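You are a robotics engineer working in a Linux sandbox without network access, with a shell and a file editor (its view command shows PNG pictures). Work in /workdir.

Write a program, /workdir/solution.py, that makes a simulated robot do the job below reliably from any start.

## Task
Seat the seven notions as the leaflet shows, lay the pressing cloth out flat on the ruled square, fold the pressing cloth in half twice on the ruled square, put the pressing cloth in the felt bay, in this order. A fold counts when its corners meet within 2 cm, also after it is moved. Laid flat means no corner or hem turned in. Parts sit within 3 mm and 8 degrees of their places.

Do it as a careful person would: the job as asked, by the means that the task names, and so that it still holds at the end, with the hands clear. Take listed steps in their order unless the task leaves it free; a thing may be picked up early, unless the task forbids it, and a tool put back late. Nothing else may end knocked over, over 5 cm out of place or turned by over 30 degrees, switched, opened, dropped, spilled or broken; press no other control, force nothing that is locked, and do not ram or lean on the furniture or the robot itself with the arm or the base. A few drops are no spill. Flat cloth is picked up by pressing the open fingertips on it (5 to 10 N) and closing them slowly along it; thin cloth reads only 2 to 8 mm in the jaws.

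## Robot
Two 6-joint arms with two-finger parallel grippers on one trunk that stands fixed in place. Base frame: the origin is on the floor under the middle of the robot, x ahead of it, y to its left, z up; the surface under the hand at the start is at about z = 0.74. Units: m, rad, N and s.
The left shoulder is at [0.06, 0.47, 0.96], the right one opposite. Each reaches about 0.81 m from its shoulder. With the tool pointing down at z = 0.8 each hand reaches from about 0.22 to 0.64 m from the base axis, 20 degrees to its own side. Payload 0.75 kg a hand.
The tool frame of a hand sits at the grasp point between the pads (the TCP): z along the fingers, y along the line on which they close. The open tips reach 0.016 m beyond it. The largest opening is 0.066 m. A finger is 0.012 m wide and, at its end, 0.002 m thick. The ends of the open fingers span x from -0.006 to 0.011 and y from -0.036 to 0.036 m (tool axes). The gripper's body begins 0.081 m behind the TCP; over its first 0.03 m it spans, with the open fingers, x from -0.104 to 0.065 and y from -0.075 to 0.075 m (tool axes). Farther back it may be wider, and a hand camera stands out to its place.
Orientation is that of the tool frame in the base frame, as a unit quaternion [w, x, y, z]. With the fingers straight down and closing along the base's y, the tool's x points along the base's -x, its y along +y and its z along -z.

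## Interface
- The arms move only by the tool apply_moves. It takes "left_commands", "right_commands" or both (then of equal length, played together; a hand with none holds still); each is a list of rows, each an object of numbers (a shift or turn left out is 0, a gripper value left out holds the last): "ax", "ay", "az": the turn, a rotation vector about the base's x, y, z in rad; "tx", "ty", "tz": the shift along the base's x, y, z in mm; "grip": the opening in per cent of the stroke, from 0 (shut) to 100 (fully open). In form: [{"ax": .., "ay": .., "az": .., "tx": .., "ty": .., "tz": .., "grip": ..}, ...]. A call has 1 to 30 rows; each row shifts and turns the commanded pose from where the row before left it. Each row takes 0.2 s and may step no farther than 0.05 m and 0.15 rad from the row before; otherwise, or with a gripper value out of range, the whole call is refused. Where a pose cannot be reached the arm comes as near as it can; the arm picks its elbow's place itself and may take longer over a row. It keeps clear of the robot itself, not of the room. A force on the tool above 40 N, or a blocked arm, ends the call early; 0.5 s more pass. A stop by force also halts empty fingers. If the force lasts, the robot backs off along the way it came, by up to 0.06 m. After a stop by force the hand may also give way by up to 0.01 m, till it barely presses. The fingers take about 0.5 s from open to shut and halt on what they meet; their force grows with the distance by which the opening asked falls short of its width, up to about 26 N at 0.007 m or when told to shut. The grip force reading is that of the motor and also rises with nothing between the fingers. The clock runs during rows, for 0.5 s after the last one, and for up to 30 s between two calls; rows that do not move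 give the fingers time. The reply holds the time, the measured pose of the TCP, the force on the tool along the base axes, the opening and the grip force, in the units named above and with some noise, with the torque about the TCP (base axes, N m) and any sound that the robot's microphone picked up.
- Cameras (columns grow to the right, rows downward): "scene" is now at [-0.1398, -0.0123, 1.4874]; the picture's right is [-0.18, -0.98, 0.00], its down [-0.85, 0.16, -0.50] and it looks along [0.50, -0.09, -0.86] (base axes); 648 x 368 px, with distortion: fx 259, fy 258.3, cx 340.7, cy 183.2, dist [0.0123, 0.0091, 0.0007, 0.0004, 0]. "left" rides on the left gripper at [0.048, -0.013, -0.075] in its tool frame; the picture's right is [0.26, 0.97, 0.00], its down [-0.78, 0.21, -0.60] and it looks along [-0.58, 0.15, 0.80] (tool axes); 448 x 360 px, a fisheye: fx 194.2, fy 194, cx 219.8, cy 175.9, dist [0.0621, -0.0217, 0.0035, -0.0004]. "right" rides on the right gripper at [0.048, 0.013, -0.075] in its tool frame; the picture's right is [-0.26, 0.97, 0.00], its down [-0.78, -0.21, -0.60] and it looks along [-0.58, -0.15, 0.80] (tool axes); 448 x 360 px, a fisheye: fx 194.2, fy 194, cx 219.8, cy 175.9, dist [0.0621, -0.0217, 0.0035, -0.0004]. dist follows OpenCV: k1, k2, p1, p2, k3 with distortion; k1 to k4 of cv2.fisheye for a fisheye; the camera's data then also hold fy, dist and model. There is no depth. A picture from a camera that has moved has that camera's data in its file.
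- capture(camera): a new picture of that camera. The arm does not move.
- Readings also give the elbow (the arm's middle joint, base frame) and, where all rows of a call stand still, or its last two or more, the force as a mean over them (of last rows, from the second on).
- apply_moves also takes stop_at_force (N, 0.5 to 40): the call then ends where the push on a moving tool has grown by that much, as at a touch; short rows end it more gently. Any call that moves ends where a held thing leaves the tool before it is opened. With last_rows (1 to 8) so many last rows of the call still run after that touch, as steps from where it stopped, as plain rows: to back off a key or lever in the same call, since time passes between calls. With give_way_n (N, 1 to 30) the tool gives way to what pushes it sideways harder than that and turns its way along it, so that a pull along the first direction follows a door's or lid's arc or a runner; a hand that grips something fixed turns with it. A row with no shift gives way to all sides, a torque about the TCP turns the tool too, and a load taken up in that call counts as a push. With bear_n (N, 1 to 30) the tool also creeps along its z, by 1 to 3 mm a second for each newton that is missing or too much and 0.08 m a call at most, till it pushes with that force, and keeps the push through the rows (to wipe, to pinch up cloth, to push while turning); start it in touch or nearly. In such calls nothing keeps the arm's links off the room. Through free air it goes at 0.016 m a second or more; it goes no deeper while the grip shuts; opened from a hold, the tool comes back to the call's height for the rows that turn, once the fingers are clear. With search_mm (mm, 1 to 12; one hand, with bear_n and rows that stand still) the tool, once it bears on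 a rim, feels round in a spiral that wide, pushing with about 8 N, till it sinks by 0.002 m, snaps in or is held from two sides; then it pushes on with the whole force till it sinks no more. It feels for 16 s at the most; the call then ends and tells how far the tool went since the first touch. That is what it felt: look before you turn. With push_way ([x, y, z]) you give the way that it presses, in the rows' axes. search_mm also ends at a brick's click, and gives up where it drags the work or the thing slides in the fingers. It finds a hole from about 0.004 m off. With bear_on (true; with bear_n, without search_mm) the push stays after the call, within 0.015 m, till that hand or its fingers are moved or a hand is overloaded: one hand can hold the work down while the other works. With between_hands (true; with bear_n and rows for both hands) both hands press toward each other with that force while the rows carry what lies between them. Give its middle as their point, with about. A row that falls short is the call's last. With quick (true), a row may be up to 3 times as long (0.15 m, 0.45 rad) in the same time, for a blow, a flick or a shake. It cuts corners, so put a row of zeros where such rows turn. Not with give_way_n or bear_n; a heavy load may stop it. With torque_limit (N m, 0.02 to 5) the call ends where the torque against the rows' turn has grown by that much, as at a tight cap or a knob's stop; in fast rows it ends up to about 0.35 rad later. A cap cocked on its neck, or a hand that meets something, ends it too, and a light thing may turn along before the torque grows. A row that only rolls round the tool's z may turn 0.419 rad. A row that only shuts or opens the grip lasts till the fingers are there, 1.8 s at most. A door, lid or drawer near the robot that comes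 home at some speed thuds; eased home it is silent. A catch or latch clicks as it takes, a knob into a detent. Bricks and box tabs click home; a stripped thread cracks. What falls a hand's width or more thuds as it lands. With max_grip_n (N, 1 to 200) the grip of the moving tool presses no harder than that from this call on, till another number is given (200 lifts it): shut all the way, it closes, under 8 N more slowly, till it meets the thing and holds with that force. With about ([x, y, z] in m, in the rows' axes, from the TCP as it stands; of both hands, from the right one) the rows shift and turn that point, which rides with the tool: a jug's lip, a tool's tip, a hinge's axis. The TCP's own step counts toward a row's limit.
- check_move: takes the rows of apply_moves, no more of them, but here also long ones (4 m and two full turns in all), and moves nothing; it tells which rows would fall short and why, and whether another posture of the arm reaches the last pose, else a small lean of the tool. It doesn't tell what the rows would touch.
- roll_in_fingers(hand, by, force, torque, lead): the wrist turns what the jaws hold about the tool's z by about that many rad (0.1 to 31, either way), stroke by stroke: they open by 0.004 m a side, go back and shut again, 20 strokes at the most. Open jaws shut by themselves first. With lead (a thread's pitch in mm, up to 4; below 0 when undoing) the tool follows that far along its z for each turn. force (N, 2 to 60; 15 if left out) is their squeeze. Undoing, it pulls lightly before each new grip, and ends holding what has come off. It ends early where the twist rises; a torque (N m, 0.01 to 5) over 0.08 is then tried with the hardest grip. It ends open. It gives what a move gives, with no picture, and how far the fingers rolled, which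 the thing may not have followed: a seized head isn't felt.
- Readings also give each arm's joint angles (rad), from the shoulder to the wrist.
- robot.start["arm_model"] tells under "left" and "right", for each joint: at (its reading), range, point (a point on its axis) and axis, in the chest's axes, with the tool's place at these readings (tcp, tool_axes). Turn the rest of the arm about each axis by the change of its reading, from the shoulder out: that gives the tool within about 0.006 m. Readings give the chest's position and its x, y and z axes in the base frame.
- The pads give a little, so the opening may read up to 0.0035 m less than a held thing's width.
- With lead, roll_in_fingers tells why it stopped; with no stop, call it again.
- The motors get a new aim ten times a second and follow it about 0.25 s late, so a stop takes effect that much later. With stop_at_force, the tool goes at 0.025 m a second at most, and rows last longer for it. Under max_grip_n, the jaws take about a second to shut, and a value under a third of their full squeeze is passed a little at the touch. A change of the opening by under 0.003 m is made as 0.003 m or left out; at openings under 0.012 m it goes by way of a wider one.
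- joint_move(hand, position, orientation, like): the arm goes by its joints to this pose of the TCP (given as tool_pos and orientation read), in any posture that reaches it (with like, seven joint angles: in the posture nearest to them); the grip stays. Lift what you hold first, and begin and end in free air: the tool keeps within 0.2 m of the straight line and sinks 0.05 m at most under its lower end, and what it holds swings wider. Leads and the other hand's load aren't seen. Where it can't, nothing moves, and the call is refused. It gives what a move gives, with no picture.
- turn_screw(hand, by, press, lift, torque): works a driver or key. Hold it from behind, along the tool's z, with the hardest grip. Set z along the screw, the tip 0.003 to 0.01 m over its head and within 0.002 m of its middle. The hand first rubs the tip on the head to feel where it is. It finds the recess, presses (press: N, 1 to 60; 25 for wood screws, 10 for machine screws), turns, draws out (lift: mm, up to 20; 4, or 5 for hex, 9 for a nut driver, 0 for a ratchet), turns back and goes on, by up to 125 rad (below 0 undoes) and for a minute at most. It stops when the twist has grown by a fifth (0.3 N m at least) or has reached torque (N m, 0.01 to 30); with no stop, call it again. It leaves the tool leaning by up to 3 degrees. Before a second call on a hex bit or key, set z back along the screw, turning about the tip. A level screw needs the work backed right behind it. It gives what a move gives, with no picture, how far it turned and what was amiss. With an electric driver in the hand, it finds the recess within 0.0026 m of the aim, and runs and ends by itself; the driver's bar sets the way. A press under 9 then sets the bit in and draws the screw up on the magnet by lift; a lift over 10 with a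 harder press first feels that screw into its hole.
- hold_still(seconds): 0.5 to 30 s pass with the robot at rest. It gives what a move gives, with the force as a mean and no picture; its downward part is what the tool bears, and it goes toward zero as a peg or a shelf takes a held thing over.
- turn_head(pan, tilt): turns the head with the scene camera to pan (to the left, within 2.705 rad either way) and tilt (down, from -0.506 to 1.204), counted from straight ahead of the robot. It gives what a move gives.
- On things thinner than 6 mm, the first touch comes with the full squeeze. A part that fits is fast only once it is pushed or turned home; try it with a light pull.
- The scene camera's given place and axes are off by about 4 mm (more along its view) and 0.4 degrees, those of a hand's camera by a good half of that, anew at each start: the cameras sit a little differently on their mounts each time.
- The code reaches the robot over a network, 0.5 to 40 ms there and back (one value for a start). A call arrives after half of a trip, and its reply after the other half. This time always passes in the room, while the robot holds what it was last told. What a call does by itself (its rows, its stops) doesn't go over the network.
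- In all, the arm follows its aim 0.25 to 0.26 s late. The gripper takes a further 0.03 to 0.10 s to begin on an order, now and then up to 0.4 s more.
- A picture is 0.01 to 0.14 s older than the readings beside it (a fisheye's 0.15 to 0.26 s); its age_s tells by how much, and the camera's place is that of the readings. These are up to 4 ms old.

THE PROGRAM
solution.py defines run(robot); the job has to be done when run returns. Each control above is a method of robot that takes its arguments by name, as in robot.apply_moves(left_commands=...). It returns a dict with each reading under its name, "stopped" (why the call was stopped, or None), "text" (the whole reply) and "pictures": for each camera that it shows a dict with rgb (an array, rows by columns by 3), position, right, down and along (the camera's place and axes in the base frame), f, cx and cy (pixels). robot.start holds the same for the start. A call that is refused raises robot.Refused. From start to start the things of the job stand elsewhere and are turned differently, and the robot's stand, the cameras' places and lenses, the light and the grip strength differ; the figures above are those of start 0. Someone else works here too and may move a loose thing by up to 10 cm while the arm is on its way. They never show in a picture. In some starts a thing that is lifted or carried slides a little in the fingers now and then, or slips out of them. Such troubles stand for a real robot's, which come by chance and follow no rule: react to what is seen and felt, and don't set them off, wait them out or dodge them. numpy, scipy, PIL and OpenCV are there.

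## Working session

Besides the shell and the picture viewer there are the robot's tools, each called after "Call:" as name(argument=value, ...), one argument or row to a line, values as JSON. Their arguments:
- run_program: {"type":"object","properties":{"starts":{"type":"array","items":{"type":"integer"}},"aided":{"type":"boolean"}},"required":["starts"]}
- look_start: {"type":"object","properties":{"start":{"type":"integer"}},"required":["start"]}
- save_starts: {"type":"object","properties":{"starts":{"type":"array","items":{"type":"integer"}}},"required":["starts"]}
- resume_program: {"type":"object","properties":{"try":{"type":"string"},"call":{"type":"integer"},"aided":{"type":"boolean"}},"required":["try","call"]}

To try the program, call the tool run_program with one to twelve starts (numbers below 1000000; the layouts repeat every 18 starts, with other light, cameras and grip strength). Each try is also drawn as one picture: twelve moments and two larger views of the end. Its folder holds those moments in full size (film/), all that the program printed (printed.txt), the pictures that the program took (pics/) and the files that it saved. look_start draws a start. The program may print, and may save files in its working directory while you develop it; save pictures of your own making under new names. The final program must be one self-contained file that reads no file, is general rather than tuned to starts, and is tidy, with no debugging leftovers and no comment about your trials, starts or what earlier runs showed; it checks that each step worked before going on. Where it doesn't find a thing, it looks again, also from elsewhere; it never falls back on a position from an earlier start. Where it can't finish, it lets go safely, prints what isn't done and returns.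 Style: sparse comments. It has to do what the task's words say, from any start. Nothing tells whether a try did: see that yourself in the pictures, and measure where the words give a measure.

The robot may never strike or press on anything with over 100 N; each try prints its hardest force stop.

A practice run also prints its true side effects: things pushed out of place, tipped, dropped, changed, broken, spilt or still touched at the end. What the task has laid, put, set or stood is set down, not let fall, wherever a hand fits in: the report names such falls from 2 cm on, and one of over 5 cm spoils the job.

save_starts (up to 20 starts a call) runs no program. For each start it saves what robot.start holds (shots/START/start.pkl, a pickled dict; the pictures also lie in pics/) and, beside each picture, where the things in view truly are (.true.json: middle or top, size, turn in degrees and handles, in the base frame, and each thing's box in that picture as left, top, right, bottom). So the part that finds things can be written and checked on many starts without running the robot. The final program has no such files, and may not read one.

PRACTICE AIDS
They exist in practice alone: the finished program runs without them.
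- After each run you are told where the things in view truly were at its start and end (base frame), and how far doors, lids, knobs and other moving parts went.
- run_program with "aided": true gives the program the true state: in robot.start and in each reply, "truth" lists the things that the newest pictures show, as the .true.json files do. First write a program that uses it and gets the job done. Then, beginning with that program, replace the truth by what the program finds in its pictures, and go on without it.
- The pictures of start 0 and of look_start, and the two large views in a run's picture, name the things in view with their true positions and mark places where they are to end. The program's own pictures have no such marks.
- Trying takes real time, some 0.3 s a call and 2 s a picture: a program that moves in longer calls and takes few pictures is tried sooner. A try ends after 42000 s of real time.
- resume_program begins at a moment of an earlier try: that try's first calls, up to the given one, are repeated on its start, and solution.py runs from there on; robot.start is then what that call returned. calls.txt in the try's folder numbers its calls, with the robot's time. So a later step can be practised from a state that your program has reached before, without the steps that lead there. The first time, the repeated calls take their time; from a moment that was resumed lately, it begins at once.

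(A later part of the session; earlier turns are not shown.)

```bash
cd /workdir; cat src/g_cloth.py src/h_fold.py
```

```text
INSET = 0.022
HALF_HOLD = 0.125


def surroundings(rig):
    leaflet = rig.mat * Pose([MAT[0] / 2, 0, 0], turn([0, 0.35, 0]))
    return [PLATFORM, Solid(leaflet, [0, -0.24, 0], [0.05, 0.26, 0.29])] + rig.fixtures


def touching(p, yaw, lean):
    """The pose in which both fingertips touch the level of p, on either side of it."""
    R = tool_axes(yaw, lean * heading(yaw)[:2])
    return Pose(p - R @ [0.001, 0, TIP] + UP * 0.005 * abs(np.sin(lean)), R)


def pinch_pose(arm, p, ridge, width, solids, stray=0.45):
    """The easiest pose that pinches up a ridge through p, with its cost; None if there is none."""
    ridge = arm.outward(p) + wrap(ridge - arm.outward(p), np.pi)
    options = sorted(((lean ** 2 + 3 * off ** 2 + 0.1 * (ridge + off - arm.outward(p)) ** 2, ridge + off, lean)
                      for off in np.linspace(-stray, stray, 7) for lean in np.radians(np.arange(-19, 39, 3.8))))
    for cost, yaw, lean in options:
        pose = touching(p, yaw, lean)
        if arm.reaches(pose) and clearance(pose, width, solids) > 0.005:
            pose.cost = cost
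            return pose
    return None


def corner_pose(arm, corner, solids):
    return pinch_pose(arm, at_height(corner.p + INSET * corner.inward, TABLE), bearing(corner.inward), 0.05, solids)


def holds_cloth(arm):
    return 0.0007 < arm.width < 0.012


def press(rig, poses, widths, load=6.5):
    above = {arm: pose.shifted(UP * 0.008) for arm, pose in poses.items()}
    rig.move({arm: [pose.shifted(UP * 0.03), pose] for arm, pose in above.items()}, 0.02, widths)
    rig.settle(above, 0.0015, 4)
    return rig.play({arm: [pose.shifted(UP * z) for z in (0.005, 0.002, 0, 0, 0)] for arm, pose in poses.items()},
                    loads=np.array([0, 0, 0, 0.5, 1]) * load)


def gather(rig, poses, width, load=6.5, pace=0.006):
    """Shuts the fingers along the cloth under pressure, which a stopped call takes off."""
    press(rig, poses, dict.fromkeys(poses, width), load)
    for _ in range(6):
        if rig.grip(dict.fromkeys(poses, 0.0), int(max(arm.width for arm in poses) / pace) + 1):
            return
        rig.play({arm: [arm.pose.shifted(UP * (pose.p[2] - arm.pose.p[2]))] * 2 for arm, pose in poses.items()}, loads=load)


def pinch(rig, poses, width, by=0.02):
    gather(rig, poses, width)
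    rig.move({arm: arm.pose.shifted(UP * by) for arm in poses}, 0.008)
    return all(holds_cloth(arm) for arm in poses)


def survey(rig):
    rig.park(*rig.arms)
    rig.pause()
    return ClothMap(rig.scene(), rig.mat)


def hover(rig, poses, width=OPENING):
    """Takes the hands to where their cameras have these poses' fingertips in clear view."""
    routes = {}
    for arm, pose in poses.items():
        spot = pose.shifted(UP * 0.075)
        routes[arm] = [arm.pose.shifted(UP * np.clip(0.86 - arm.pose.p[2], 0, 0.2)), spot.shifted(UP * 0.05), spot]
    rig.move(routes, 0.035, dict.fromkeys(poses, width))


def corner_near(rig, arm, p, within=0.03):
    corners = ClothMap(look_on_mat(rig, arm), rig.mat, 0.001).corners(p, within)
    return corners[0] if corners else None


def fingertip(arm, p, yaw=None):
    """The pose in which the shut fingers end at p."""
    lean = arm.lean_to_reach(p + UP * TIP) - np.clip((0.26 - p[0]) / 0.04, 0, 1) * np.array([0.25, 0])
    R = tool_axes(arm.outward(p) if yaw is None else yaw, lean)
    return Pose(p - R @ [0.001, 0, TIP] + UP * 0.005 * np.sin(length(lean)), R)


def can_touch(arm, p):
    return length(arm.lean_to_reach(p + UP * TIP)) < 0.6 and p[0] > 0.21


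def put_finger(rig, arm, p, load=6.0):
    pose = fingertip(arm, p)
    rig.go(arm, [arm.pose.shifted(UP * np.clip(0.84 - arm.pose.p[2], 0, 0.2)), pose.shifted(UP * 0.08),
                 pose.shifted(UP * 0.03)], width=0.0, within=0.003)
    return rig.play({arm: [pose.shifted(UP * z) for z in (0.022, 0.012, 0.005, 0.001, 0, 0)]},
                    loads=np.array([0, 0, 0, 0, 0.5, 1]) * load)


def stroke(rig, arm, route, load=6.0, step=0.012):
    points = np.concatenate([np.linspace(a, b, int(length(b - a) / step) + 2)[1:] for a, b in zip(route, route[1:])])
    poses = [fingertip(arm, p) for p in itertools.takewhile(lambda p: can_touch(arm, p), points)]
    return bool(poses) and rig.play({arm: poses}, loads=load)


def lift(rig, *arms, by=0.05):
    rig.move({arm: arm.pose.shifted(UP * by) for arm in arms}, 0.02)


def slide(rig, route):
    """Draws the cloth along under a fingertip, with the arm that gets farthest and pulls rather than pushes."""
    def ease(arm):
        points = np.linspace(route[0], route[-1], 12)
        reached = len(list(itertools.takewhile(lambda p: can_touch(arm, p), points)))
        return reached - length(arm.lean_to_reach(route[-1] + UP * TIP))

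    arm = max(rig.arms, key=ease)
    if can_touch(arm, route[0]):
        rig.make_way(arm)
        if put_finger(rig, arm, route[0]):
            stroke(rig, arm, route)
        lift(rig, arm)


def shift_cloth(rig, local, shift):
    """Slides the cloth, known by points on it in the mat's frame, by its leading side."""
    across = np.abs((local - local.mean(0)) @ [shift[1], -shift[0]]) / length(shift)
    depth = local @ unit(shift)
    lane = across < max(0.03, across.min() + 0.01)
    start = local[lane & (depth > depth[lane].max() - 0.025)].mean(0) - 0.008 * unit(shift)
    end = np.clip(start + shift, [-0.17, 2 * rig.cloth_y - 0.17], [0.16, 0.2])
    gate = [[0.09, 0.15]] if start[1] > 0.22 else []
    slide(rig, [rig.mat([x, y, 0]) for x, y in [start] + gate + [end]])


def bring_onto_mat(rig, middle, within):
    for _ in range(8):
        cloth = survey(rig)
        checks = find_checks(cloth.view, rig.mat)
        if checks is not None:
            local = rig.mat.local(checks)[:, :2]
            shift = np.add(middle, [0, rig.cloth_y]) - (local.min(0) + local.max(0)) / 2
            if length(shift) < within:
                return cloth
            shift_cloth(rig, local, shift * (1 + 0.015 / length(shift)))
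    raise Failed("the cloth could not be brought onto the ruled square")


def held_at(rig, x, z, inward, half=HALF_HOLD):
    """Both hands with a hem, x ahead of the middle of the ruled square and z above it.

    inward is the angle from the x axis at which the diagonals run into the cloth from the held corners.
    """
    poses = {}
    for arm in rig.arms:
        p = rig.mat([x, rig.cloth_y + arm.side * half, z])
        lean = arm.lean_to_reach(p + UP * 0.01, REACH + 0.005)
        lean = lean if length(lean) > 0.25 else 0.25 * heading(arm.outward(p))[:2]
        yaw = arm.outward(p) + np.clip(wrap(arm.twist - arm.side * inward - arm.outward(p)), -1.6, 1.6)
        R = tool_axes(yaw, lean)
        poses[arm] = Pose(p - R @ [0, 0, TIP - 0.004], R)
    return poses


def carry_hem(rig, stations, step=0.018):
    stations = [held_at(rig, *station) for station in stations]
    return rig.move({arm: [station[arm] for station in stations] for arm in rig.arms}, step)


def choose_pair(rig, corners):
    """Two neighbouring corners for the left and right hand, and the shift that brings both within reach."""
    solids, options = surroundings(rig), []
    shifts = sorted(lattice(*[np.arange(-0.09, 0.091, 0.03)] * 2, [0]), key=length)
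    for pair in itertools.permutations(corners[:4], 2):
        a, b = pair
        if length(a.p - b.p) > CLOTH + 0.015 or a.p[1] < b.p[1] - 0.04:
            continue
        for shift in shifts:
            moved = [Corner(corner.p + shift, corner.hems) for corner in pair]
            if length(shift) and any((np.abs(rig.mat.local(c.p)[:2]) > MAT / 2 - 0.02).any() for c in moved):
                continue
            poses = [corner_pose(arm, corner, solids) for arm, corner in zip(rig.arms, moved)]
            if None not in poses:
                cost = a.misfit + b.misfit + poses[0].cost + poses[1].cost + 0.7 * (not a.next_to(b)) + 6 * length(shift)
                options.append((cost, a, b, shift))
                break
    return min(options, key=lambda option: option[0])[1:] if options else None


def take_corner(rig, arm, corner, solids):
    for _ in range(4):
        pose = corner_pose(arm, corner, solids) or arm.over(at_height(corner.p, TABLE + TIP))
        hover(rig, {arm: pose})
        seen = corner_near(rig, arm, corner.p, 0.09)
        if seen is None:
            return False
        moved, corner = length(seen.p - corner.p), seen
        pose = corner_pose(arm, corner, solids)
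        if moved > 0.035:
            continue
        if pose is None:
            return False
        if pinch(rig, {arm: pose}, 0.05):
            arm.twist = yaw_and_lean(pose.R)[0] - bearing(corner.inward)
            return True
    return False


def take_two_corners(rig, a, b):
    """Takes the corners one after the other; the first is lifted aside to make room for the other hand."""
    orders = []
    for (first, own), (second, other) in itertools.permutations(zip(rig.arms, (a, b))):
        aside = other.p + 0.235 * unit(unit(own.p - other.p) + [0, 1.2 * first.side, 0])
        if length(a.p - b.p) > 0.235 and a.p[1] - b.p[1] > 0.19:
            aside = own.p
        orders.append((length(aside - rig.mat.p), first, own, aside, second, other))
    _, first, own, aside, second, other = min(orders, key=lambda order: order[0])
    if not take_corner(rig, first, own, surroundings(rig)):
        return False
    if aside is not own.p:
        yaw = yaw_and_lean(first.pose.R)[0]
        rig.move({first: [first.over(p + UP * 0.06, yaw) for p in (own.p, aside)]}, 0.015)
    return take_corner(rig, second, other, surroundings(rig) + hand_solids(first.pose)) and holds_cloth(first)


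def lay_out(rig, way):
    inward = np.pi / 2 + way * np.pi / 4
    x = np.clip(rig.mat.local((rig.left.pose.p + rig.right.pose.p) / 2)[0], -0.1, 0.05)
    if not carry_hem(rig, [(x, 0.12, inward, 0.12), (x, 0.31, inward), (-way * 0.19, 0.30, inward)]):
        return False
    rig.pause(1.0)
    path = [(-0.19, 0.27), (-0.1, 0.225), (0.0, 0.14), (0.1, 0.03), (0.135, 0.01)]
    return carry_hem(rig, [(way * x, z, inward) for x, z in path], 0.014)


def draw_along(rig, paths):
    """Presses shut fingertips on the cloth and takes it along these paths."""
    starts = {arm: path[0] for arm, path in paths.items()}
    hover(rig, starts, 0.0)
    done = press(rig, starts, dict.fromkeys(starts, 0.0)) and rig.play(paths, loads=6.0)
    lift(rig, *paths)
    return done


def cloth_place(rig):
    """Where the spread cloth is to lie: on the ruled square, with its corners in reach."""
    return rig.mat * flat_pose(max(0.412 - rig.mat.p[0], -0.012), rig.cloth_y, 0, 0)


def square_up(rig, corners):
    """Draws the spread cloth to its place by the two corners that lead."""
    place = cloth_place(rig)
    shifts = place(CLOTH / 2 * np.array([[-1, 1, 0], [-1, -1, 0], [1, -1, 0], [1, 1, 0]])) - [c.p for c in corners]
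    shifts[:, 1:] = shifts[:, 1].mean(), 0
    paths = {}
    for arm, near, far in zip(rig.arms, (0, 1), (3, 2)):
        lead = far if shifts[near, 0] > 0 else near
        spot, shift = corners[lead].p + 0.05 * corners[lead].inward, shifts[near] * 1.1
        paths[arm] = [fingertip(arm, spot + shift * t) for t in np.linspace(0, 1, 8)]
    return draw_along(rig, paths)
P = dict(inset=0.016, width=0.066, load=10.0, pace=0.044, taut=0.002, back=(0.38, 0.2), end=0.012, run=0.28, step=0.012)


def apart(poses, width=0.0):
    a, b = poses.values()
    return min(clearance(a, width, hand_solids(b)), clearance(b, width, hand_solids(a)))


class Crease:
    """Pinches up both ends of a fold line, lets the halves hang together and lays them down trailing."""

    def __init__(self, rig, left, right, way, finish):
        self.rig, self.way = rig, way
        self.along = unit(at_height(right - left, 0))
        self.ahead = np.cross(UP, self.along)
        self.ends = {rig.left: at_height(left, TABLE) + P["inset"] * self.along,
                     rig.right: at_height(right, TABLE) - P["inset"] * self.along}
        self.finish = (finish - (left + right) / 2) @ self.ahead
        self.start = self.finish - way * P["run"]
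        self.drop = 0.159 - P["width"] / 2
        for least in np.arange(0.1, 0.7, 0.03):
            self.poses = {arm: self.astride(arm, least) for arm in rig.arms}
            if apart(self.poses, OPENING) > 0.02:
                break

    def astride(self, arm, least):
        for lean in np.arange(least, 0.62, 0.03):
            pose = touching(self.ends[arm], bearing(arm.side * self.along), lean)
            if arm.reaches(pose, REACH):
                break
        return pose

    def at(self, x, z, back=0.0):
        poses = {}
        for arm, pose in self.poses.items():
            tip = pose([0, 0, TIP]) + self.ahead * x + UP * z - arm.side * self.along * P["taut"]
            yaw, lean = yaw_and_lean(pose.R)
            for more in np.arange(0, 0.5, 0.02):
                R = tool_axes(yaw, lean + (more * heading(arm.outward(tip)) - self.way * back * self.ahead)[:2])
                poses[arm] = Pose(tip - R @ [0, 0, TIP], R)
                if arm.reaches(poses[arm]):
                    break
        return poses

    def carry(self, *stations):
        poses = [self.at(*station) for station in stations]
        return self.rig.move({arm: [station[arm] for station in poses] for arm in self.poses}, P["step"])

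    def take(self):
        gather(self.rig, self.poses, P["width"], P["load"], P["pace"])

    def hang(self):
        self.carry((0, 0.03), (0, self.drop + 0.02), (self.start, self.drop + 0.025, P["back"][0]))
        self.rig.pause(1.0)

    def lay(self):
        rig = self.rig
        path = [(0.0, self.drop + 0.007), (0.4, self.drop - 0.011), (0.55, self.drop - 0.027), (0.71, 0.6 * self.drop), (0.86, 0.33 * self.drop),
                (0.96, 0.018), (1.0, P["end"])]
        self.carry(*[(self.start + (self.finish - self.start) * t, z, np.interp(t, [0.5, 1], P["back"])) for t, z in path])
        rig.let_go(rig.arms, 0.03, 5)
        rig.move({arm: [arm.pose.shifted(UP * z + self.way * self.ahead * 0.012) for z in (0.04, 0.1)] for arm in rig.arms}, 0.015)


def turn_strip(rig, corners, goal):
    """Turns the once folded cloth a quarter turn under two fingertips, so that its fold lies on the left."""
    centre = np.mean([corner.p for corner in corners], 0)
    angle = wrap(bearing(rig.mat.R[:, 0]) - bearing(corners[0].p + corners[3].p - corners[1].p - corners[2].p))
    paths = {}
    for arm, corner, middle in zip(rig.arms, corners, (0.6, 0.2)):
        spot = corner.p + np.array([0.04, 0.035]) @ corner.hems[::-arm.side]
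        paths[arm] = [fingertip(arm, centre + (goal - centre) * min(1, 1.6 * t) + turn(UP * angle * t) @ (spot - centre) * (1 + 0.02 * min(1, 4 * t)),
                                arm.outward(spot) + angle * (t - middle)) for t in np.linspace(0, 1, 28)]
    return draw_along(rig, paths)
```

```bash
cd /workdir; cat src/c_mat.py src/d_cloth_sight.py
```

```text
MAT = np.array([0.36, 0.38])
MAT_COLOUR = np.array([0.81, 1.0, 0.89])
MAT_LINES = joined([segment(*(np.array([[t, -0.5, 0], [t, 0.5, 0]])[:, order] * np.r_[MAT, 1]), 32)
                    for t in np.arange(-3, 4) / 8 for order in ([0, 1, 2], [1, 0, 2])])


def ruled_lines(rgb, size=7):
    """Where a picture is green, and how strongly pale lines stand out on that green."""
    smooth = blur(rgb, 0.8)
    ground = cv2.morphologyEx(smooth, cv2.MORPH_OPEN, np.ones((size, size), np.uint8))
    r, g, b = np.moveaxis(ground, -1, 0)
    green = ((g > 1.02 * r) & (g > 1.02 * b) & (2 * g > 1.1 * (r + b)) & (g > 60) & (r > 0.55 * g)).astype(np.float32)
    return green, (smooth[..., 0] - r) / (g + 20) * cv2.erode(green, np.ones((3, 3), np.uint8))


def along_ridges(ridges):
    return lambda uv: ndimage.gaussian_filter1d(sample(ridges, uv), 1.5, axis=1)


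def find_mat(view):
    green, ridges = ruled_lines(view.rgb, 5)
    plan = Plan((0.0, 0.95), (-0.7, 0.5), 0.004)
    seen = plan.draw(view, green)
    lines = blur(np.clip(plan.draw(view, ridges) / 0.05, 0, 1), 1.0)
    stencil = Plan((-0.26, 0.261), (-0.26, 0.261), 0.004)
    best = (0, None)
    for yaw in np.radians(np.arange(-30, 31, 2)):
        local = flat_pose(0, 0, yaw).local(stencil.points)[..., :2] / MAT
        edge = np.abs(local).max(-1)
        area = np.where(edge < 0.5, 1, -1.0 * (edge < 0.55)).astype(np.float32)
        ruled = ((np.abs(wrap(local, 1 / 8)).min(-1) < 0.01) & (edge < 0.48)).astype(np.float32)
        rating = cv2.filter2D(seen, -1, area, borderType=0) + cv2.filter2D(lines, -1, ruled, borderType=0)
        _, top, _, place = cv2.minMaxLoc(rating)
        if top > best[0]:
            best = (top, np.r_[plan.point(place)[:2], yaw])
    if best[0] < 3000:
        return None
    points, along = MAT_LINES

    def curves(x):
        mat = flat_pose(*(best[1] + x))
        return view.project(mat(points)), view.project(mat(points + 1e-4 * along))

    fit = Fit(curves, along_ridges(ridges), [0.01, 0.01, 0.05], [4, 3, 2], least=0.015)
    return flat_pose(*(best[1] + fit.x)) if np.isfinite(fit.miss).sum() > 120 else None


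def fit_on_mat(view, mat, pivot, spread, spans, start=None):
    """The twist about the pivot that brings a view's camera into line with the mat's ruling."""
    points, along = mat(MAT_LINES[0]), MAT_LINES[1] @ mat.R.T
    hold = Pose(pivot, np.eye(3))
    mount = hold.inverse() * view.pose

    def curves(x):
        moved = view.placed(hold.nudged(x) * mount)
        return moved.project(points), moved.project(points + 1e-4 * along)

    if not hasattr(view, "ridges"):
        view.green, view.ridges = ruled_lines(view.rgb, 7 if view.fisheye else 5)
    fit = Fit(curves, along_ridges(view.ridges), spread, spans, start, least=0.03 if view.fisheye else 0.015)
    fit.view = view.placed(hold.nudged(fit.x) * mount)
    return fit


def first_fit_on_mat(view, mat, pivot):
    """As fit_on_mat, for an arm that may be several degrees off."""
    view.green, view.ridges = ruled_lines(view.rgb)
    near = blur(np.clip(view.ridges / 0.1, 0, 1), 3)
    cells = (np.array(list(itertools.product(range(-5, 5), range(-5, 5)))) + 0.5) / 8
    centres, inside = mat(np.c_[cells * MAT, np.zeros(len(cells))]), np.abs(cells).max(1) < 0.5
    hold, points = Pose(pivot, np.eye(3)), mat(MAT_LINES[0])
    mount = hold.inverse() * view.pose

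    def on_green(moved):
        return sample(view.green, moved.project(centres)) @ np.where(inside, 1, -1)

    def rating(x):
        moved = view.placed(hold.nudged(x) * mount)
        return sample(near, moved.project(points)).sum() + on_green(moved)

    shifts = [np.zeros(3)] + [0.012 * heading(a) for a in np.arange(4) * np.pi / 2]
    starts = [np.r_[shift, np.radians(angles)] for shift in shifts
              for angles in itertools.product(np.arange(-9, 10, 3), repeat=3)]
    fits = [fit_on_mat(view, mat, pivot, [0.015] * 3 + [0.1] * 3, [12, 8, 5, 3, 2], x)
            for x in sorted(starts, key=rating)[-8:]]
    return max(fits, key=lambda fit: fit.good.sum() + 5 * on_green(fit.view) - 4 * (length(fit.x[:3]) / 0.008) ** 2)


def look_on_mat(rig, arm):
    """A picture whose camera is placed by the mat's ruling, from which the arm learns too."""
    view = rig.look(arm)
    fit = fit_on_mat(view, rig.mat, arm.pose.p, [0.004] * 3 + [0.02] * 3, [10, 6, 3, 2])
    fit.view.sure = fit.good.sum() > 70 and fit.good.sum() > 0.7 * np.isfinite(fit.miss).sum()
    if not fit.view.sure:
        view.sure = False
        return view
    arm.learn(fit.x, fit.info)
    return fit.view


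def white_balance(view, mat):
    cells = (np.array(list(itertools.product(range(-4, 4), repeat=2))) + 0.5) / 8
    uv = view.project(mat(np.c_[cells * MAT, np.zeros(len(cells))]))
    colour = np.median(sample(view.rgb, uv)[sample(view.green, uv) > 0.9], 0)
    return MAT_COLOUR * colour[1] / colour


def calibrate_scene(rig):
    for pan, tilt in ((-0.1, 0.9), (-0.25, 1.0), (0.1, 1.0), (-0.1, 0.75)):
        rig.take(rig.robot.turn_head(pan=pan, tilt=tilt))
        rig.pause()
        view = rig.scene()
        rig.mat = find_mat(view)
        if rig.mat is not None:
            fit = fit_on_mat(view, rig.mat, view.pose.p, [0.005, 0.005, 0.008] + [0.007] * 3, [3, 2, 2])
            rig.scene_fix = fit.view.pose * view.pose.inverse()
            rig.gains["scene"] = white_balance(fit.view, rig.mat)
            return fit.view
    raise Failed("the ruled square was not found")


def calibrate_arm(rig, arm):
    x, y = rig.mat.p[:2]
    near = np.clip(y + arm.side * 0.1, -0.3, 0.04) if arm.side < 0 else max(y + 0.12, 0.0)
    stations = [(x - 0.06, near, 0.97, -0.5), (x - 0.08, near - 0.03 * arm.side, 0.9, 0.0), (x, near, 0.9, -0.9)]
    known = 0
    for *p, swing in stations + [(a, b, c + 0.03, d + 0.3) for a, b, c, d in stations]:
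        rig.go(arm, arm.over(p, arm.outward(p) - arm.side * swing), width=OPENING, within=0.02)
        if known:
            known += look_on_mat(rig, arm).sure
        else:
            view = rig.look(arm)
            offset = fingers_offset(view)
            if offset is None:
                continue
            view.mount = view.mount.shifted(-offset)
            fit = first_fit_on_mat(view.placed(arm.pose * view.mount), rig.mat, arm.pose.p)
            if fit.good.sum() > 150 and length(fit.x[:3]) < 0.028:
                arm.mount_error, known = offset, 1
                arm.learn(fit.x, fit.info)
                rig.gains[arm.name] = white_balance(fit.view, rig.mat)
        if known == 3:
            return
    raise Failed(f"the {arm.name} camera could not be matched to the ruled square")
CLOTH = 0.3
CHECK = CLOTH / 8
BAND = 0.0165


def tints(rgb):
    """How green and how blue each pixel is, whatever its brightness."""
    r, g, b = np.moveaxis(rgb, -1, 0)
    level = (r + g + b) / 3 + 10
    return (g - (r + b) / 2) / level, (b - r) / level


def soft_step(x, width):
    return 0.5 + 0.5 * np.tanh(x / width)


def stripes(u, width):
    """1 on the gingham's blue bands; u runs from a hem that begins with a white one."""
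    return soft_step(BAND / 2 - np.abs(wrap(u + BAND / 2, CHECK)), width)


def find_checks(view, mat):
    """Where the cloth's blue checks lie, on the ruled square or off it."""
    plan = Plan(mat.p[0] + np.array([-0.25, 0.3]), mat.p[1] + np.array([-0.5, 0.7]), 0.003, TABLE + 0.008)
    rgb = plan.draw(view, blur(view.rgb, 0.6))
    blue, level = tints(rgb)[1].astype(np.float32), rgb.mean(-1)
    blue = np.where(level > 0.4 * np.median(level), np.maximum(blue, 0), 0).astype(np.float32)
    checks = (cv2.morphologyEx(blue, cv2.MORPH_TOPHAT, disc(6)) > 0.17) & (blue > 0.22)
    checks &= cv2.dilate(level, disc(5)) > 1.1 * np.median(level)
    count, parts = cv2.connectedComponents(cv2.dilate(checks.astype(np.uint8), disc(6)))
    spots = cv2.connectedComponents(checks.astype(np.uint8))[1]
    votes = [0] + [len(np.unique(spots[checks & (parts == i)])) for i in range(1, count)]
    return plan.points[checks & (parts == np.argmax(votes))] if max(votes) >= 6 else None


class Corner:
    """Where two hems meet; blue tells for each whether it begins with a blue band."""

    def __init__(self, p, hems, blue=(0, 0), misfit=0.0):
        self.p, self.hems, self.blue, self.misfit = p, hems, blue, misfit
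        self.inward = unit(unit(hems).sum(0))
        self.tip = p

    @property
    def short(self):
        return (self.tip - self.p) @ self.inward

    def moved_to(self, tip):
        return self if tip is None else Corner(tip - 0.002 * self.inward, self.hems)

    def next_to(self, other):
        return (sum(self.blue) + sum(other.blue)) % 2 == 1


class ClothMap:
    """The cloth on the ruled square, seen from above."""

    def __init__(self, view, mat, cell=0.0015):
        self.view, self.mat = view, mat
        self.plan = plan = Plan(mat.p[0] + np.array([-0.24, 0.24]), mat.p[1] + np.array([-0.25, 0.25]), cell, TABLE + 0.001)
        rgb = plan.draw(view, blur(view.rgb, 0.5))
        green, blue = tints(rgb)
        level = rgb.mean(-1)
        self.on_mat = (np.abs(mat.local(plan.points)[..., :2]) < MAT / 2 - 0.003).all(-1)
        bare = self.on_mat & (green > 0.11) & (level > 50)
        bright, tint = (np.median(level[bare]), np.median(green[bare])) if bare.sum() > 100 else (150, 0.16)
        self.seen = cv2.erode((level > 0.42 * bright).astype(np.uint8), disc(2)) > 0
        unruled = cv2.morphologyEx(np.where(self.seen, green, 0).astype(np.float32), cv2.MORPH_CLOSE, disc(2))
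        self.cover = np.clip((0.75 - unruled / tint) / 0.55, 0, 1)
        self.blue = np.clip(blue * self.cover, -0.1, 1).astype(np.float32)
        checks = (self.blue > 0.25) & self.seen & (self.cover > 0.5)
        beyond = cv2.dilate(checks.astype(np.uint8), disc(int(0.02 / cell))) > 0
        mask = np.where(self.on_mat, self.cover > 0.5, beyond) & self.seen
        count, parts = cv2.connectedComponents(cv2.morphologyEx(mask.astype(np.uint8), cv2.MORPH_OPEN, disc(2)))
        votes = np.bincount(parts[checks & self.on_mat], minlength=count) * (np.arange(count) > 0)
        self.mask = ndimage.binary_fill_holes((votes > 0.15 * votes.max())[parts])
        self.area = self.mask.sum() * cell ** 2
        self.layers = np.dstack([self.cover, self.blue, self.seen, self.seen & self.on_mat]).astype(np.float32)
        rim = self.mask & ~ndimage.binary_erosion(self.mask)
        self.rim = plan.points[rim & ndimage.binary_erosion(self.seen & self.on_mat, iterations=2)]
        self.enclosed = len(self.rim) / max(rim.sum(), 1)

    def sheet(self):
        """The four corners of spread or folded cloth: near left, near right, far right, far left."""
        if self.area < 0.012:
            return None
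        box = cv2.boxPoints(cv2.minAreaRect((1e3 * self.plan.points[self.mask][:, :2]).astype(np.float32))) / 1e3
        box = np.c_[box, np.full(4, self.plan.z)]
        box = box[np.argsort([(bearing(self.mat.R.T @ (p - box.mean(0))) - np.pi / 2) % (2 * np.pi) for p in box])]
        guesses = [Corner(p, unit([box[(i + 1) % 4] - p, box[i - 1] - p]), misfit=np.inf) for i, p in enumerate(box)]
        return [self.square_corner(guess) or guess for guess in guesses]

    def square_corner(self, guess, start=0.035):
        """Where the hems near a guessed corner would meet, and the tip that the cloth has there."""
        p, hems = guess.p, unit(guess.hems)
        for band in (0.04, 0.02, 0.012):
            along = np.linalg.solve(hems[:, :2].T, (self.rim - p)[:, :2].T)
            lines = []
            for u, v in (along, along[::-1]):
                near = (u > start) & (u < start + 0.08) & (np.abs(v) < band) & (v < u - 0.01)
                if near.sum() < 8 or np.ptp(u[near]) < 0.02:
                    return None
                slope = np.cov(u[near], v[near])[0, 1] / (np.var(u[near]) + 0.007 ** 2)
                lines.append((slope, v[near].mean() - slope * u[near].mean()))
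            (a, b), (c, d) = lines
            p = p + np.linalg.solve([[1, -c], [-a, 1]], [d, b]) @ hems
            hems = unit(np.array([[1, a], [c, 1]]) @ hems)
        corner = Corner(p, hems)
        corner.tip = self.tip(corner, 0.07)
        return None if corner.tip is None else corner

    def tip(self, corner, within):
        """The outline's outermost point near a corner."""
        near = self.rim[length(self.rim - corner.p) < within]
        depth = near @ corner.inward
        return near[depth < depth.min() + 0.002].mean(0) if len(near) > 5 else None

    def corners(self, near=None, within=np.inf):
        found = []
        reach = int(0.02 / self.plan.cell)
        for outline in cv2.findContours(self.mask.astype(np.uint8), cv2.RETR_EXTERNAL, cv2.CHAIN_APPROX_NONE)[0]:
            points = self.plan.point(outline[:, 0])
            a, b = unit(np.roll(points, reach, 0) - points), unit(np.roll(points, -reach, 0) - points)
            sharp = ndimage.gaussian_filter1d((a * b).sum(1), 2, mode="wrap")
            inside = sample(self.mask.astype(np.float32), self.plan.index(points + 0.008 * unit(a + b))) > 0.5
            for i in np.flatnonzero((sharp == ndimage.maximum_filter1d(sharp, reach, mode="wrap")) & (sharp > -0.55) & inside):
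                if near is None or length(points[i] - near) < within:
                    found.append(self.match(points[i], unit(a[i] + b[i])))
        return sorted((c for c in found if c.misfit < 1.5), key=lambda c: c.misfit)

    def match(self, p, inward):
        """Fits the gingham's corner patterns to the outline's point p and keeps the best."""
        u, v = np.meshgrid(*[np.arange(-0.009, 0.056, 0.003)] * 2)
        weight = np.exp(-(np.maximum(u, 0) ** 2 + np.maximum(v, 0) ** 2) / (2 * 0.035 ** 2))
        soft = np.clip(1.0 * length(p - self.view.pose.p) / self.view.focal[0], 0.002, 0.004)
        wedge = soft_step(u, soft) * soft_step(v, soft)
        inner = weight * soft_step(u - 0.002, 0.001) * soft_step(v - 0.002, 0.001)
        angles = bearing(inward) + np.array([np.pi / 4, -np.pi / 4])

        def frame(x):
            return p - 0.002 * inward + np.r_[x[:2] * 0.005, 0], heading(angles + 0.15 * x[2:4]) * (1 + 0.07 * x[4:, None])

        def misses(x, pattern):
            origin, hems = frame(x)
            cover, blue, seen, known = np.moveaxis(sample(self.layers, self.plan.index(
                origin + u[..., None] * hems[0] + v[..., None] * hems[1])), -1, 0)
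            w = inner * seen + 1e-6
            blue, pattern = (z - np.average(z, weights=w) for z in (blue, pattern))
            blue, pattern = (z / np.sqrt((w * z * z).sum() + 1e-4) for z in (blue, pattern))
            outline = np.where(known > 0.5, cover - wedge, 0.25) * np.sqrt(weight / weight.sum()) * 5
            return np.r_[outline.ravel(), (1.3 * np.sqrt(w) * (blue - pattern)).ravel(), 0.1 * x]

        best = None
        for blue in itertools.product((0, 1), repeat=2):
            a, b = (stripes(z - BAND * k, soft) for z, k in zip((u, v), blue))
            x, cost = descend(lambda x: misses(x, a * b + 0.2 * (a + b)), np.zeros(6))
            if best is None or cost < best.misfit:
                best = Corner(*frame(x), blue, cost)
        return best
```

```bash
cd /workdir; for f in e17.py e18.py e19.py e47.py e59.py e60.py e61.py; do echo "#### $f"; cat $f; done
```

```text
#### e17.py
def body(robot):
    rig,L,R=begin(robot) if 'STATE' not in globals() else resume(robot)
    cloth=bring_onto_mat(rig,[-0.025,-0.02],0.025); mark(rig,'slid')
    for k in range(3):
        C=cloth.corners(); print([(c.blue,round(float(c.misfit),2),(1e3*rig.mat.local(c.p)[:2]).round().tolist()) for c in C])
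        a,b,shift=choose_pair(rig,C); print(shift)
        if not length(shift): break
        shift_cloth(rig,rig.mat.local(cloth.plan.points[cloth.mask])[:,:2],shift[:2]*1.3); cloth=survey(rig)
    ok=take_two_corners(rig,a,b); print('took',ok); mark(rig,'took')
    if ok: lay_out(rig,1 if np.cross(b.p - a.p, a.inward + b.inward)[2] < 0 else -1)
    rig.let_go(rig.arms,0.03); rig.park(L,R); DEV('laid'); print(sides(rig)); mark(rig,'laid')
#### e18.py
def body(robot):
    rig,L,R=resume(robot); m=rig.mat
    closeup(rig,L,own(rig,0),'before'); closeup(rig,L,m([-0.13,0.13,0]),'before'); closeup(rig,R,own(rig,3),'before')
    put_finger(rig,R,m([0.06,-0.06,0]))
    c=m([-0.143,0.143,0]); inward=unit([1,-1,0])
    a=c+0.075*inward+UP*0.004; b=c+0.008*inward+UP*0.003
    pose=fingertip(L,a); rig.go(L,[pose.shifted(UP*0.06),pose.shifted(UP*0.02),pose],0.02,width=0.013,within=0.001)
    stroke(rig,L,[a,b],0,0.005); DEV('mid')
    rig.play({L:[fingertip(L,at_height(b,TABLE))]*4},loads=np.array([2,5,6,6])); DEV('mid')
    lift(rig,L,R); closeup(rig,L,c,'swept')
    rig.park(L,R); DEV('laid'); print(sides(rig)); mark(rig,'swept')
    P={a:at_height(own(rig,i),TABLE)+np.array([-0.02,-a.side*0.008,0]) for a,i in ((L,0),(R,3))}
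    for a in rig.arms: put_finger(rig,a,P[a])
    DEV('mid')
    rig.play({a:[fingertip(a,P[a]+t*np.array([-0.008,a.side*0.014,0])) for t in np.linspace(0.2,1,5)] for a in rig.arms},loads=6); DEV('mid')
    lift(rig,L,R); closeup(rig,L,own(rig,0),'spread');  closeup(rig,R,own(rig,3),'spread')
    rig.park(L,R); DEV('laid'); print(sides(rig)); mark(rig,'spread')
#### e19.py
def turn_out(rig,arm,hinge,inward,size):
    r=max(0.65*size,0.012)
    route=[hinge+inward*(1.3*size+0.012)+UP*0.004]+[hinge+r*np.cos(a)*inward+UP*max(0.004,0.85*r*np.sin(a)) for a in np.radians([20,60,90,120,150])]
    end=hinge-inward*(r+0.002)
    pose=fingertip(arm,route[0]); rig.go(arm,[arm.pose.shifted(UP * np.clip(0.84 - arm.pose.p[2], 0, 0.2)),pose.shifted(UP*0.06),pose.shifted(UP*0.02),pose],0.025,width=0.013,within=0.001)
    stroke(rig,arm,route+[end+UP*0.002],0,0.005)
    rig.play({arm:[fingertip(arm,end)]*4},loads=np.array([2,5,6,6])); DEV('mid')
def body(robot):
    rig,L,R=resume(robot); m=rig.mat
    C=survey(rig).sheet(); print([round(1e3*c.short) for c in C])
    put_finger(rig,R,m([0.06,-0.06,0]))
    closeup(rig,L,C[0].p,'before'); c=ClothMap(look_on_mat(rig,L),m,0.001).square_corner(C[0]); print(c.short)
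    turn_out(rig,L,c.p+c.short*c.inward,c.inward,c.short)
    lift(rig,L,R); closeup(rig,L,c.p,'swept'); c=ClothMap(look_on_mat(rig,L),m,0.001).square_corner(C[0]); print(c.short)
    C=survey(rig).sheet(); print([round(1e3*c.short) for c in C]); DEV('laid'); print(sides(rig)); mark(rig,'flat')
    fold(rig,C)
def fold(rig,C,bite=0.03,side=0.012):
    L,R=rig.arms; m=rig.mat
    near={L:C[0],R:C[1]}; far={L:C[3],R:C[2]}
    poses={}; start={}; end={}
    for a in rig.arms:
        c=near[a]; along=c.hems[1] if a is L else c.hems[0]; hem=c.hems[0] if a is L else c.hems[1]
        start[a]=c.p+along*(bite-0.02)+hem*side
        poses[a]=pinch_pose(a,start[a],bearing(hem),0.04,surroundings(rig),0.15)
        end[a]=far[a].p-along*(bite-0.01)+hem*side
    hover(rig,poses); print(pinch(rig,poses,0.04)); DEV('mid')
    for a in rig.arms: keep('held',rig.look(a))
    def at(a,t,z):
        p=at_height(start[a]+(end[a]-start[a])*t,TABLE+z); R_=tool_axes(yaw_and_lean(poses[a].R)[0],a.lean_to_reach(p+UP*0.012,REACH+0.005))
        return Pose(p-R_@[0,0,TIP],R_)
    for st in ([(0.15,0.055),(0.45,0.11),(0.55,0.11)],[(0.8,0.055)],[(1,0.015),(1,0.008)]):
        rig.move({a:[at(a,*s) for s in st] for a in rig.arms},0.012); DEV('mid')
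    rig.let_go(rig.arms,0.04); DEV('mid'); lift(rig,L,R)
    closeup(rig,L,far[L].p,'folded'); closeup(rig,R,far[R].p,'folded')
    rig.park(L,R); DEV('laid'); mark(rig,'folded')
#### e47.py
def body(robot):
    rig,L,R=resume(robot); m=rig.mat
    c=survey(rig).sheet()[0]; tip=at_height(own(rig,1),TABLE); inw=c.inward; yaw=bearing(inw)+np.pi/2
    def at(d,z,lean=0.0):
        Rr=tool_axes(yaw,lean*inw[:2]); return Pose(tip+inw*d+UP*z-Rr@[0,0,TIP],Rr)
    hover(rig,{L:at(DEEP-0.016,0)},0.032); look_on_mat(rig,L)
    press(rig,{L:at(DEEP-0.016,0)},{L:0.032},2.0); keep('held open',rig.look(L))
    rig.play({L:[at(DEEP-w/2,0) for w in np.linspace(0.032,0,7)]},{L:np.linspace(0.032,0,7)},loads=0); rig.grip({L:0.0}); keep('held shut',rig.look(L)); DEV('shut')
    rig.move({L:[at(DEEP+0.01,0.025,0.2),at(DEEP+0.04,0.035,LEAN),at(DEEP+FAR,HIGH,LEAN)]},0.01); keep('held over',rig.look(L)); DEV('over')
    rig.move({L:[at(DEEP+0.04,0.04,LEAN),at(DEEP+0.005,0.035,0.6)]},0.01); keep('held back',rig.look(L)); DEV('back')
    rig.let_go([L],0.03); lift(rig,L); closeup(rig,L,own(rig,1),'held after')
    rig.park(L); DEV('dressed'); mark(rig,'dressed')
#### e59.py
K=dict(bite=0.057,out=0.009,side=0.014,extra=0.004,load=7,pace=0.004,shut=0.018,lean=0.9,deep=0.018,at=0.012,go=True,zin=0.002); K.update(Q)
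def leaning(arm,tip,ah,page,lean,w=0.0):
    al=np.cross(ah,UP)*arm.side
    Rr=tool_axes(bearing(ah)+arm.side*page,lean*al[:2]); up=Rr[:,1]*np.sign(Rr[2,1])
    return Pose(tip+up*w/2-Rr@[0,0,TIP],Rr)
def body(robot):
    rig,L,R=resume(robot); m=rig.mat
    c=survey(rig).sheet(); brief("strip")
    ah=unit(c[3].p+c[2].p-c[0].p-c[1].p); al=np.cross(ah,UP)
    C=own(rig); C=C[np.argsort(C[:,0])]; ends={L:at_height(c[0].p,TABLE),R:at_height(C[:2].mean(0),TABLE)}
    W=K['bite']+K['out']
    def at(a,w,t): return touching(ends[a]+a.side*al*K['side']+ah*(K['bite']+K['extra']*t-w/2),bearing(a.side*al),K.get("tl",0.55))
    first={a:at(a,W,0) for a in rig.arms}; print('apart',apart(first,W))
    hover(rig,first); [look_on_mat(rig,a) for a in rig.arms]
    press(rig,first,dict.fromkeys(first,W),K['load'])
    ws=np.linspace(W,K['shut'],int((W-K['shut'])/K['pace'])+1)[1:]
    rig.play({a:[at(a,w,1-w/W) for w in ws] for a in rig.arms},dict.fromkeys(first,ws),loads=K['load']); brief('arched'); [keep('held',rig.look(a)) for a in rig.arms]
    rig.move({a:a.pose.shifted(UP*0.004) for a in rig.arms},0.004); rig.let_go(rig.arms,K['shut']+0.02,2); lift(rig,L,R); brief('off'); mark(rig,'arched')
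    mid={a:ends[a]+ah*(K['bite']+K['extra']-K['at']) for a in rig.arms}
    def P_(a,d,z,w=0.04,lean=K['lean']): return leaning(a,mid[a]+a.side*al*d+UP*z,ah,0,lean,w)
    rig.move({a:[P_(a,-0.02,0.05),P_(a,-0.02,0.012)] for a in rig.arms},0.02,dict.fromkeys(first,0.04)); [keep('held',rig.look(a)) for a in rig.arms]
    if not K['go']: return
    rig.settle({a:P_(a,-0.012,K['zin']+0.002) for a in rig.arms},0.0015)
    rig.move({a:P_(a,K['deep'],K['zin']+0.002) for a in rig.arms},0.005); brief('in'); [keep('held',rig.look(a)) for a in rig.arms]
    ws=np.linspace(0.04,0,9)[1:]
    rig.play({a:[P_(a,K['deep'],0.004+(0.04-w)*0.15,w) for w in ws] for a in rig.arms},dict.fromkeys(first,ws)); rig.grip(dict.fromkeys(first,0.0)); brief('clamped'); [keep('held',rig.look(a)) for a in rig.arms]
    rig.move({a:P_(a,K['deep'],0.04,0,1.1) for a in rig.arms},0.008); brief('up'); gaps(rig); [keep('held',rig.look(a)) for a in rig.arms]; print([mm(tip_of(a)) for a in rig.arms]); mark(rig,'clamped')
#### e60.py
K=dict(lean=0.9,deep=0.016,at=0.02,zin=0.001,W=0.04,arc=0.1,short=0.0,zend=0.014,endlean=0.95,go=True); K.update(Q)
def leaning(arm,tip,ah,page,lean,w=0.0):
    al=np.cross(ah,UP)*arm.side
    Rr=tool_axes(bearing(ah)+arm.side*page,lean*al[:2]); up=Rr[:,1]*np.sign(Rr[2,1])
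    return Pose(tip+up*w/2-Rr@[0,0,TIP],Rr)
def body(robot):
    rig,L,R=resume(robot); m=rig.mat
    c=survey(rig).sheet(); brief("strip"); print([(mm(k.p),mm(k.tip)) for k in c])
    ah=unit(c[3].p+c[2].p-c[0].p-c[1].p); al=np.cross(ah,UP)
    C=own(rig); C=C[np.argsort(C[:,0])]; ends={R:at_height(C[:2].mean(0),TABLE)}; ends[L]=ends[R]-al*((ends[R]-c[0].p)@al)
    W=K['W']
    def P_(a,x,d,z,w=W,lean=K['lean']): return leaning(a,ends[a]+ah*x+a.side*al*d+UP*z,ah,0,lean,w)
    hover(rig,{a:P_(a,K['at'],-0.02,0.0) for a in rig.arms},W); [look_on_mat(rig,a) for a in rig.arms]
    rig.move({a:P_(a,K['at'],-0.016,0.008) for a in rig.arms},0.02); rig.settle({a:P_(a,K['at'],-0.012,K['zin']) for a in rig.arms},0.001); [keep('held',rig.look(a)) for a in rig.arms]
    rig.move({a:P_(a,K['at'],K['deep'],K['zin']) for a in rig.arms},0.005); brief('in'); print([mm(a.pose([0,0,TIP])) for a in rig.arms]); [keep('held',rig.look(a)) for a in rig.arms]
    ws=np.linspace(W,0,9)[1:]
    rig.play({a:[P_(a,K['at'],K['deep'],K['zin']+(W-w)*0.15,w) for w in ws] for a in rig.arms},dict.fromkeys(ends,ws)); rig.grip(dict.fromkeys(ends,0.0)); brief('clamped')
    rig.move({a:P_(a,K['at'],K['deep'],0.03,0,1.0) for a in rig.arms},0.008); brief('up'); gaps(rig); [keep('held',rig.look(a)) for a in rig.arms]; print([mm(tip_of(a)) for a in rig.arms]); mark(rig,'clamped')
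    if not K['go'] or not all(holds_cloth(a) for a in rig.arms): return
    start={a:at_height(tip_of(a),TABLE) for a in rig.arms}; C=own(rig); C=C[np.argsort(C[:,0])]
    
    def goal():
        C=own(rig); C=C[np.argsort(C[:,2])][:2]; g=at_height(C.mean(0),TABLE)-ah*(K['at']+0.003+K['short'])-al*K['deep']
        return {R:g,L:g+start[L]-start[R]}
    end={a:start[a]+ah*0.25 for a in rig.arms}
    def at(a,th):
        t=(1-np.cos(th))/2
        return leaning(a,start[a]+(end[a]-start[a])*t+UP*(0.03+(K['zend']-0.03)*t+(K['arc']-0.02)*np.sin(th)),ah,th,1.0+(K['endlean']-1)*t+0.2*np.sin(th))
    rig.play({a:[at(a,th) for th in np.linspace(0,0.6*np.pi,29)[1:]] for a in rig.arms}); brief('top'); keep('held',rig.look(R))
    end=goal()
    rig.play({a:[at(a,th) for th in np.linspace(0.6*np.pi,np.pi,21)[1:]] for a in rig.arms}); brief('down'); gaps(rig); [keep('held',rig.look(a)) for a in rig.arms]; mark(rig,'down')
    rig.let_go(rig.arms,0.01,2); rig.move({a:[a.pose.shifted(-a.side*al*0.03),a.pose.shifted(-a.side*al*0.04+UP*0.06)] for a in rig.arms},0.008); brief('out'); gaps(rig); mark(rig,'out')
    [keep('held',rig.look(a)) for a in rig.arms]
#### e61.py
K=dict(bite=0.044,out=0.012,side=0.065,extra=0.004,load=8,pace=0.004,x0=0.085,x1=-0.06); K.update(Q)
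def body(robot):
    rig,L,R=resume(robot); m=rig.mat
    c=survey(rig).sheet(); brief("stack"); print([(mm(k.p),mm(k.tip)) for k in c]); gaps(rig)
    ah=unit(c[3].p+c[2].p-c[0].p-c[1].p); inw=np.cross(UP,ah)
    C=own(rig); c[2].p=at_height([C[:,0].max(),C[:,1].min()],TABLE); hem=at_height(c[2].p+unit(c[1].p-c[2].p)*K['side'],TABLE); W=K['bite']+K['out']
    def at(w,t): return touching(hem+inw*(K['bite']+K['extra']*t-w/2),bearing(ah),0.25)
    print('clear',clearance(at(W,0),W,surroundings(rig)))
    hover(rig,{R:at(W,0)}); look_on_mat(rig,R)
    press(rig,{R:at(W,0)},{R:W},K['load']); keep('held',rig.look(R))
    ws=np.linspace(W,0,int(W/K['pace'])+1)[1:]
    rig.play({R:[at(w,1-w/W) for w in ws]},{R:ws},loads=K['load']); rig.grip({R:0.0}); brief('shut'); keep('held',rig.look(R))
    p0=at(0,1); rig.move({R:[p0.shifted(UP*0.03),p0.shifted(UP*0.19+inw*0.02-ah*0.03)]},0.012); brief('up'); gaps(rig); keep('held',rig.look(R)); mark(rig,'up')
    bay=np.array(SPY.truth['felt bay']['top'])-SPY.truth['ruled square']['top']+m.p; dx=(c[1].p+c[2].p-2*hem)@ah/2
    def to(y,z): Rr=tool_axes(0.0,[0.1,0]); return Pose(bay+[-dx,y,z]-Rr@[0,0,TIP],Rr)
    rig.move({R:[to(K['x0'],0.2),to(K['x0'],0.15)]},0.018); rig.pause(1.0); brief('over'); keep('held',rig.look(R))
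    path=[(0.3,0.118),(0.5,0.098),(0.7,0.065),(0.88,0.03),(1,0.008)]
    rig.move({R:[to(K['x0']+(K['x1']-K['x0'])*t,z) for t,z in path]},0.01); brief('down'); keep('held',rig.look(R))
    rig.let_go([R],0.045,5); lift(rig,R,by=0.08); keep('held',rig.look(R)); rig.park(R); brief('laid'); gaps(rig); mark(rig,'stowed')
```

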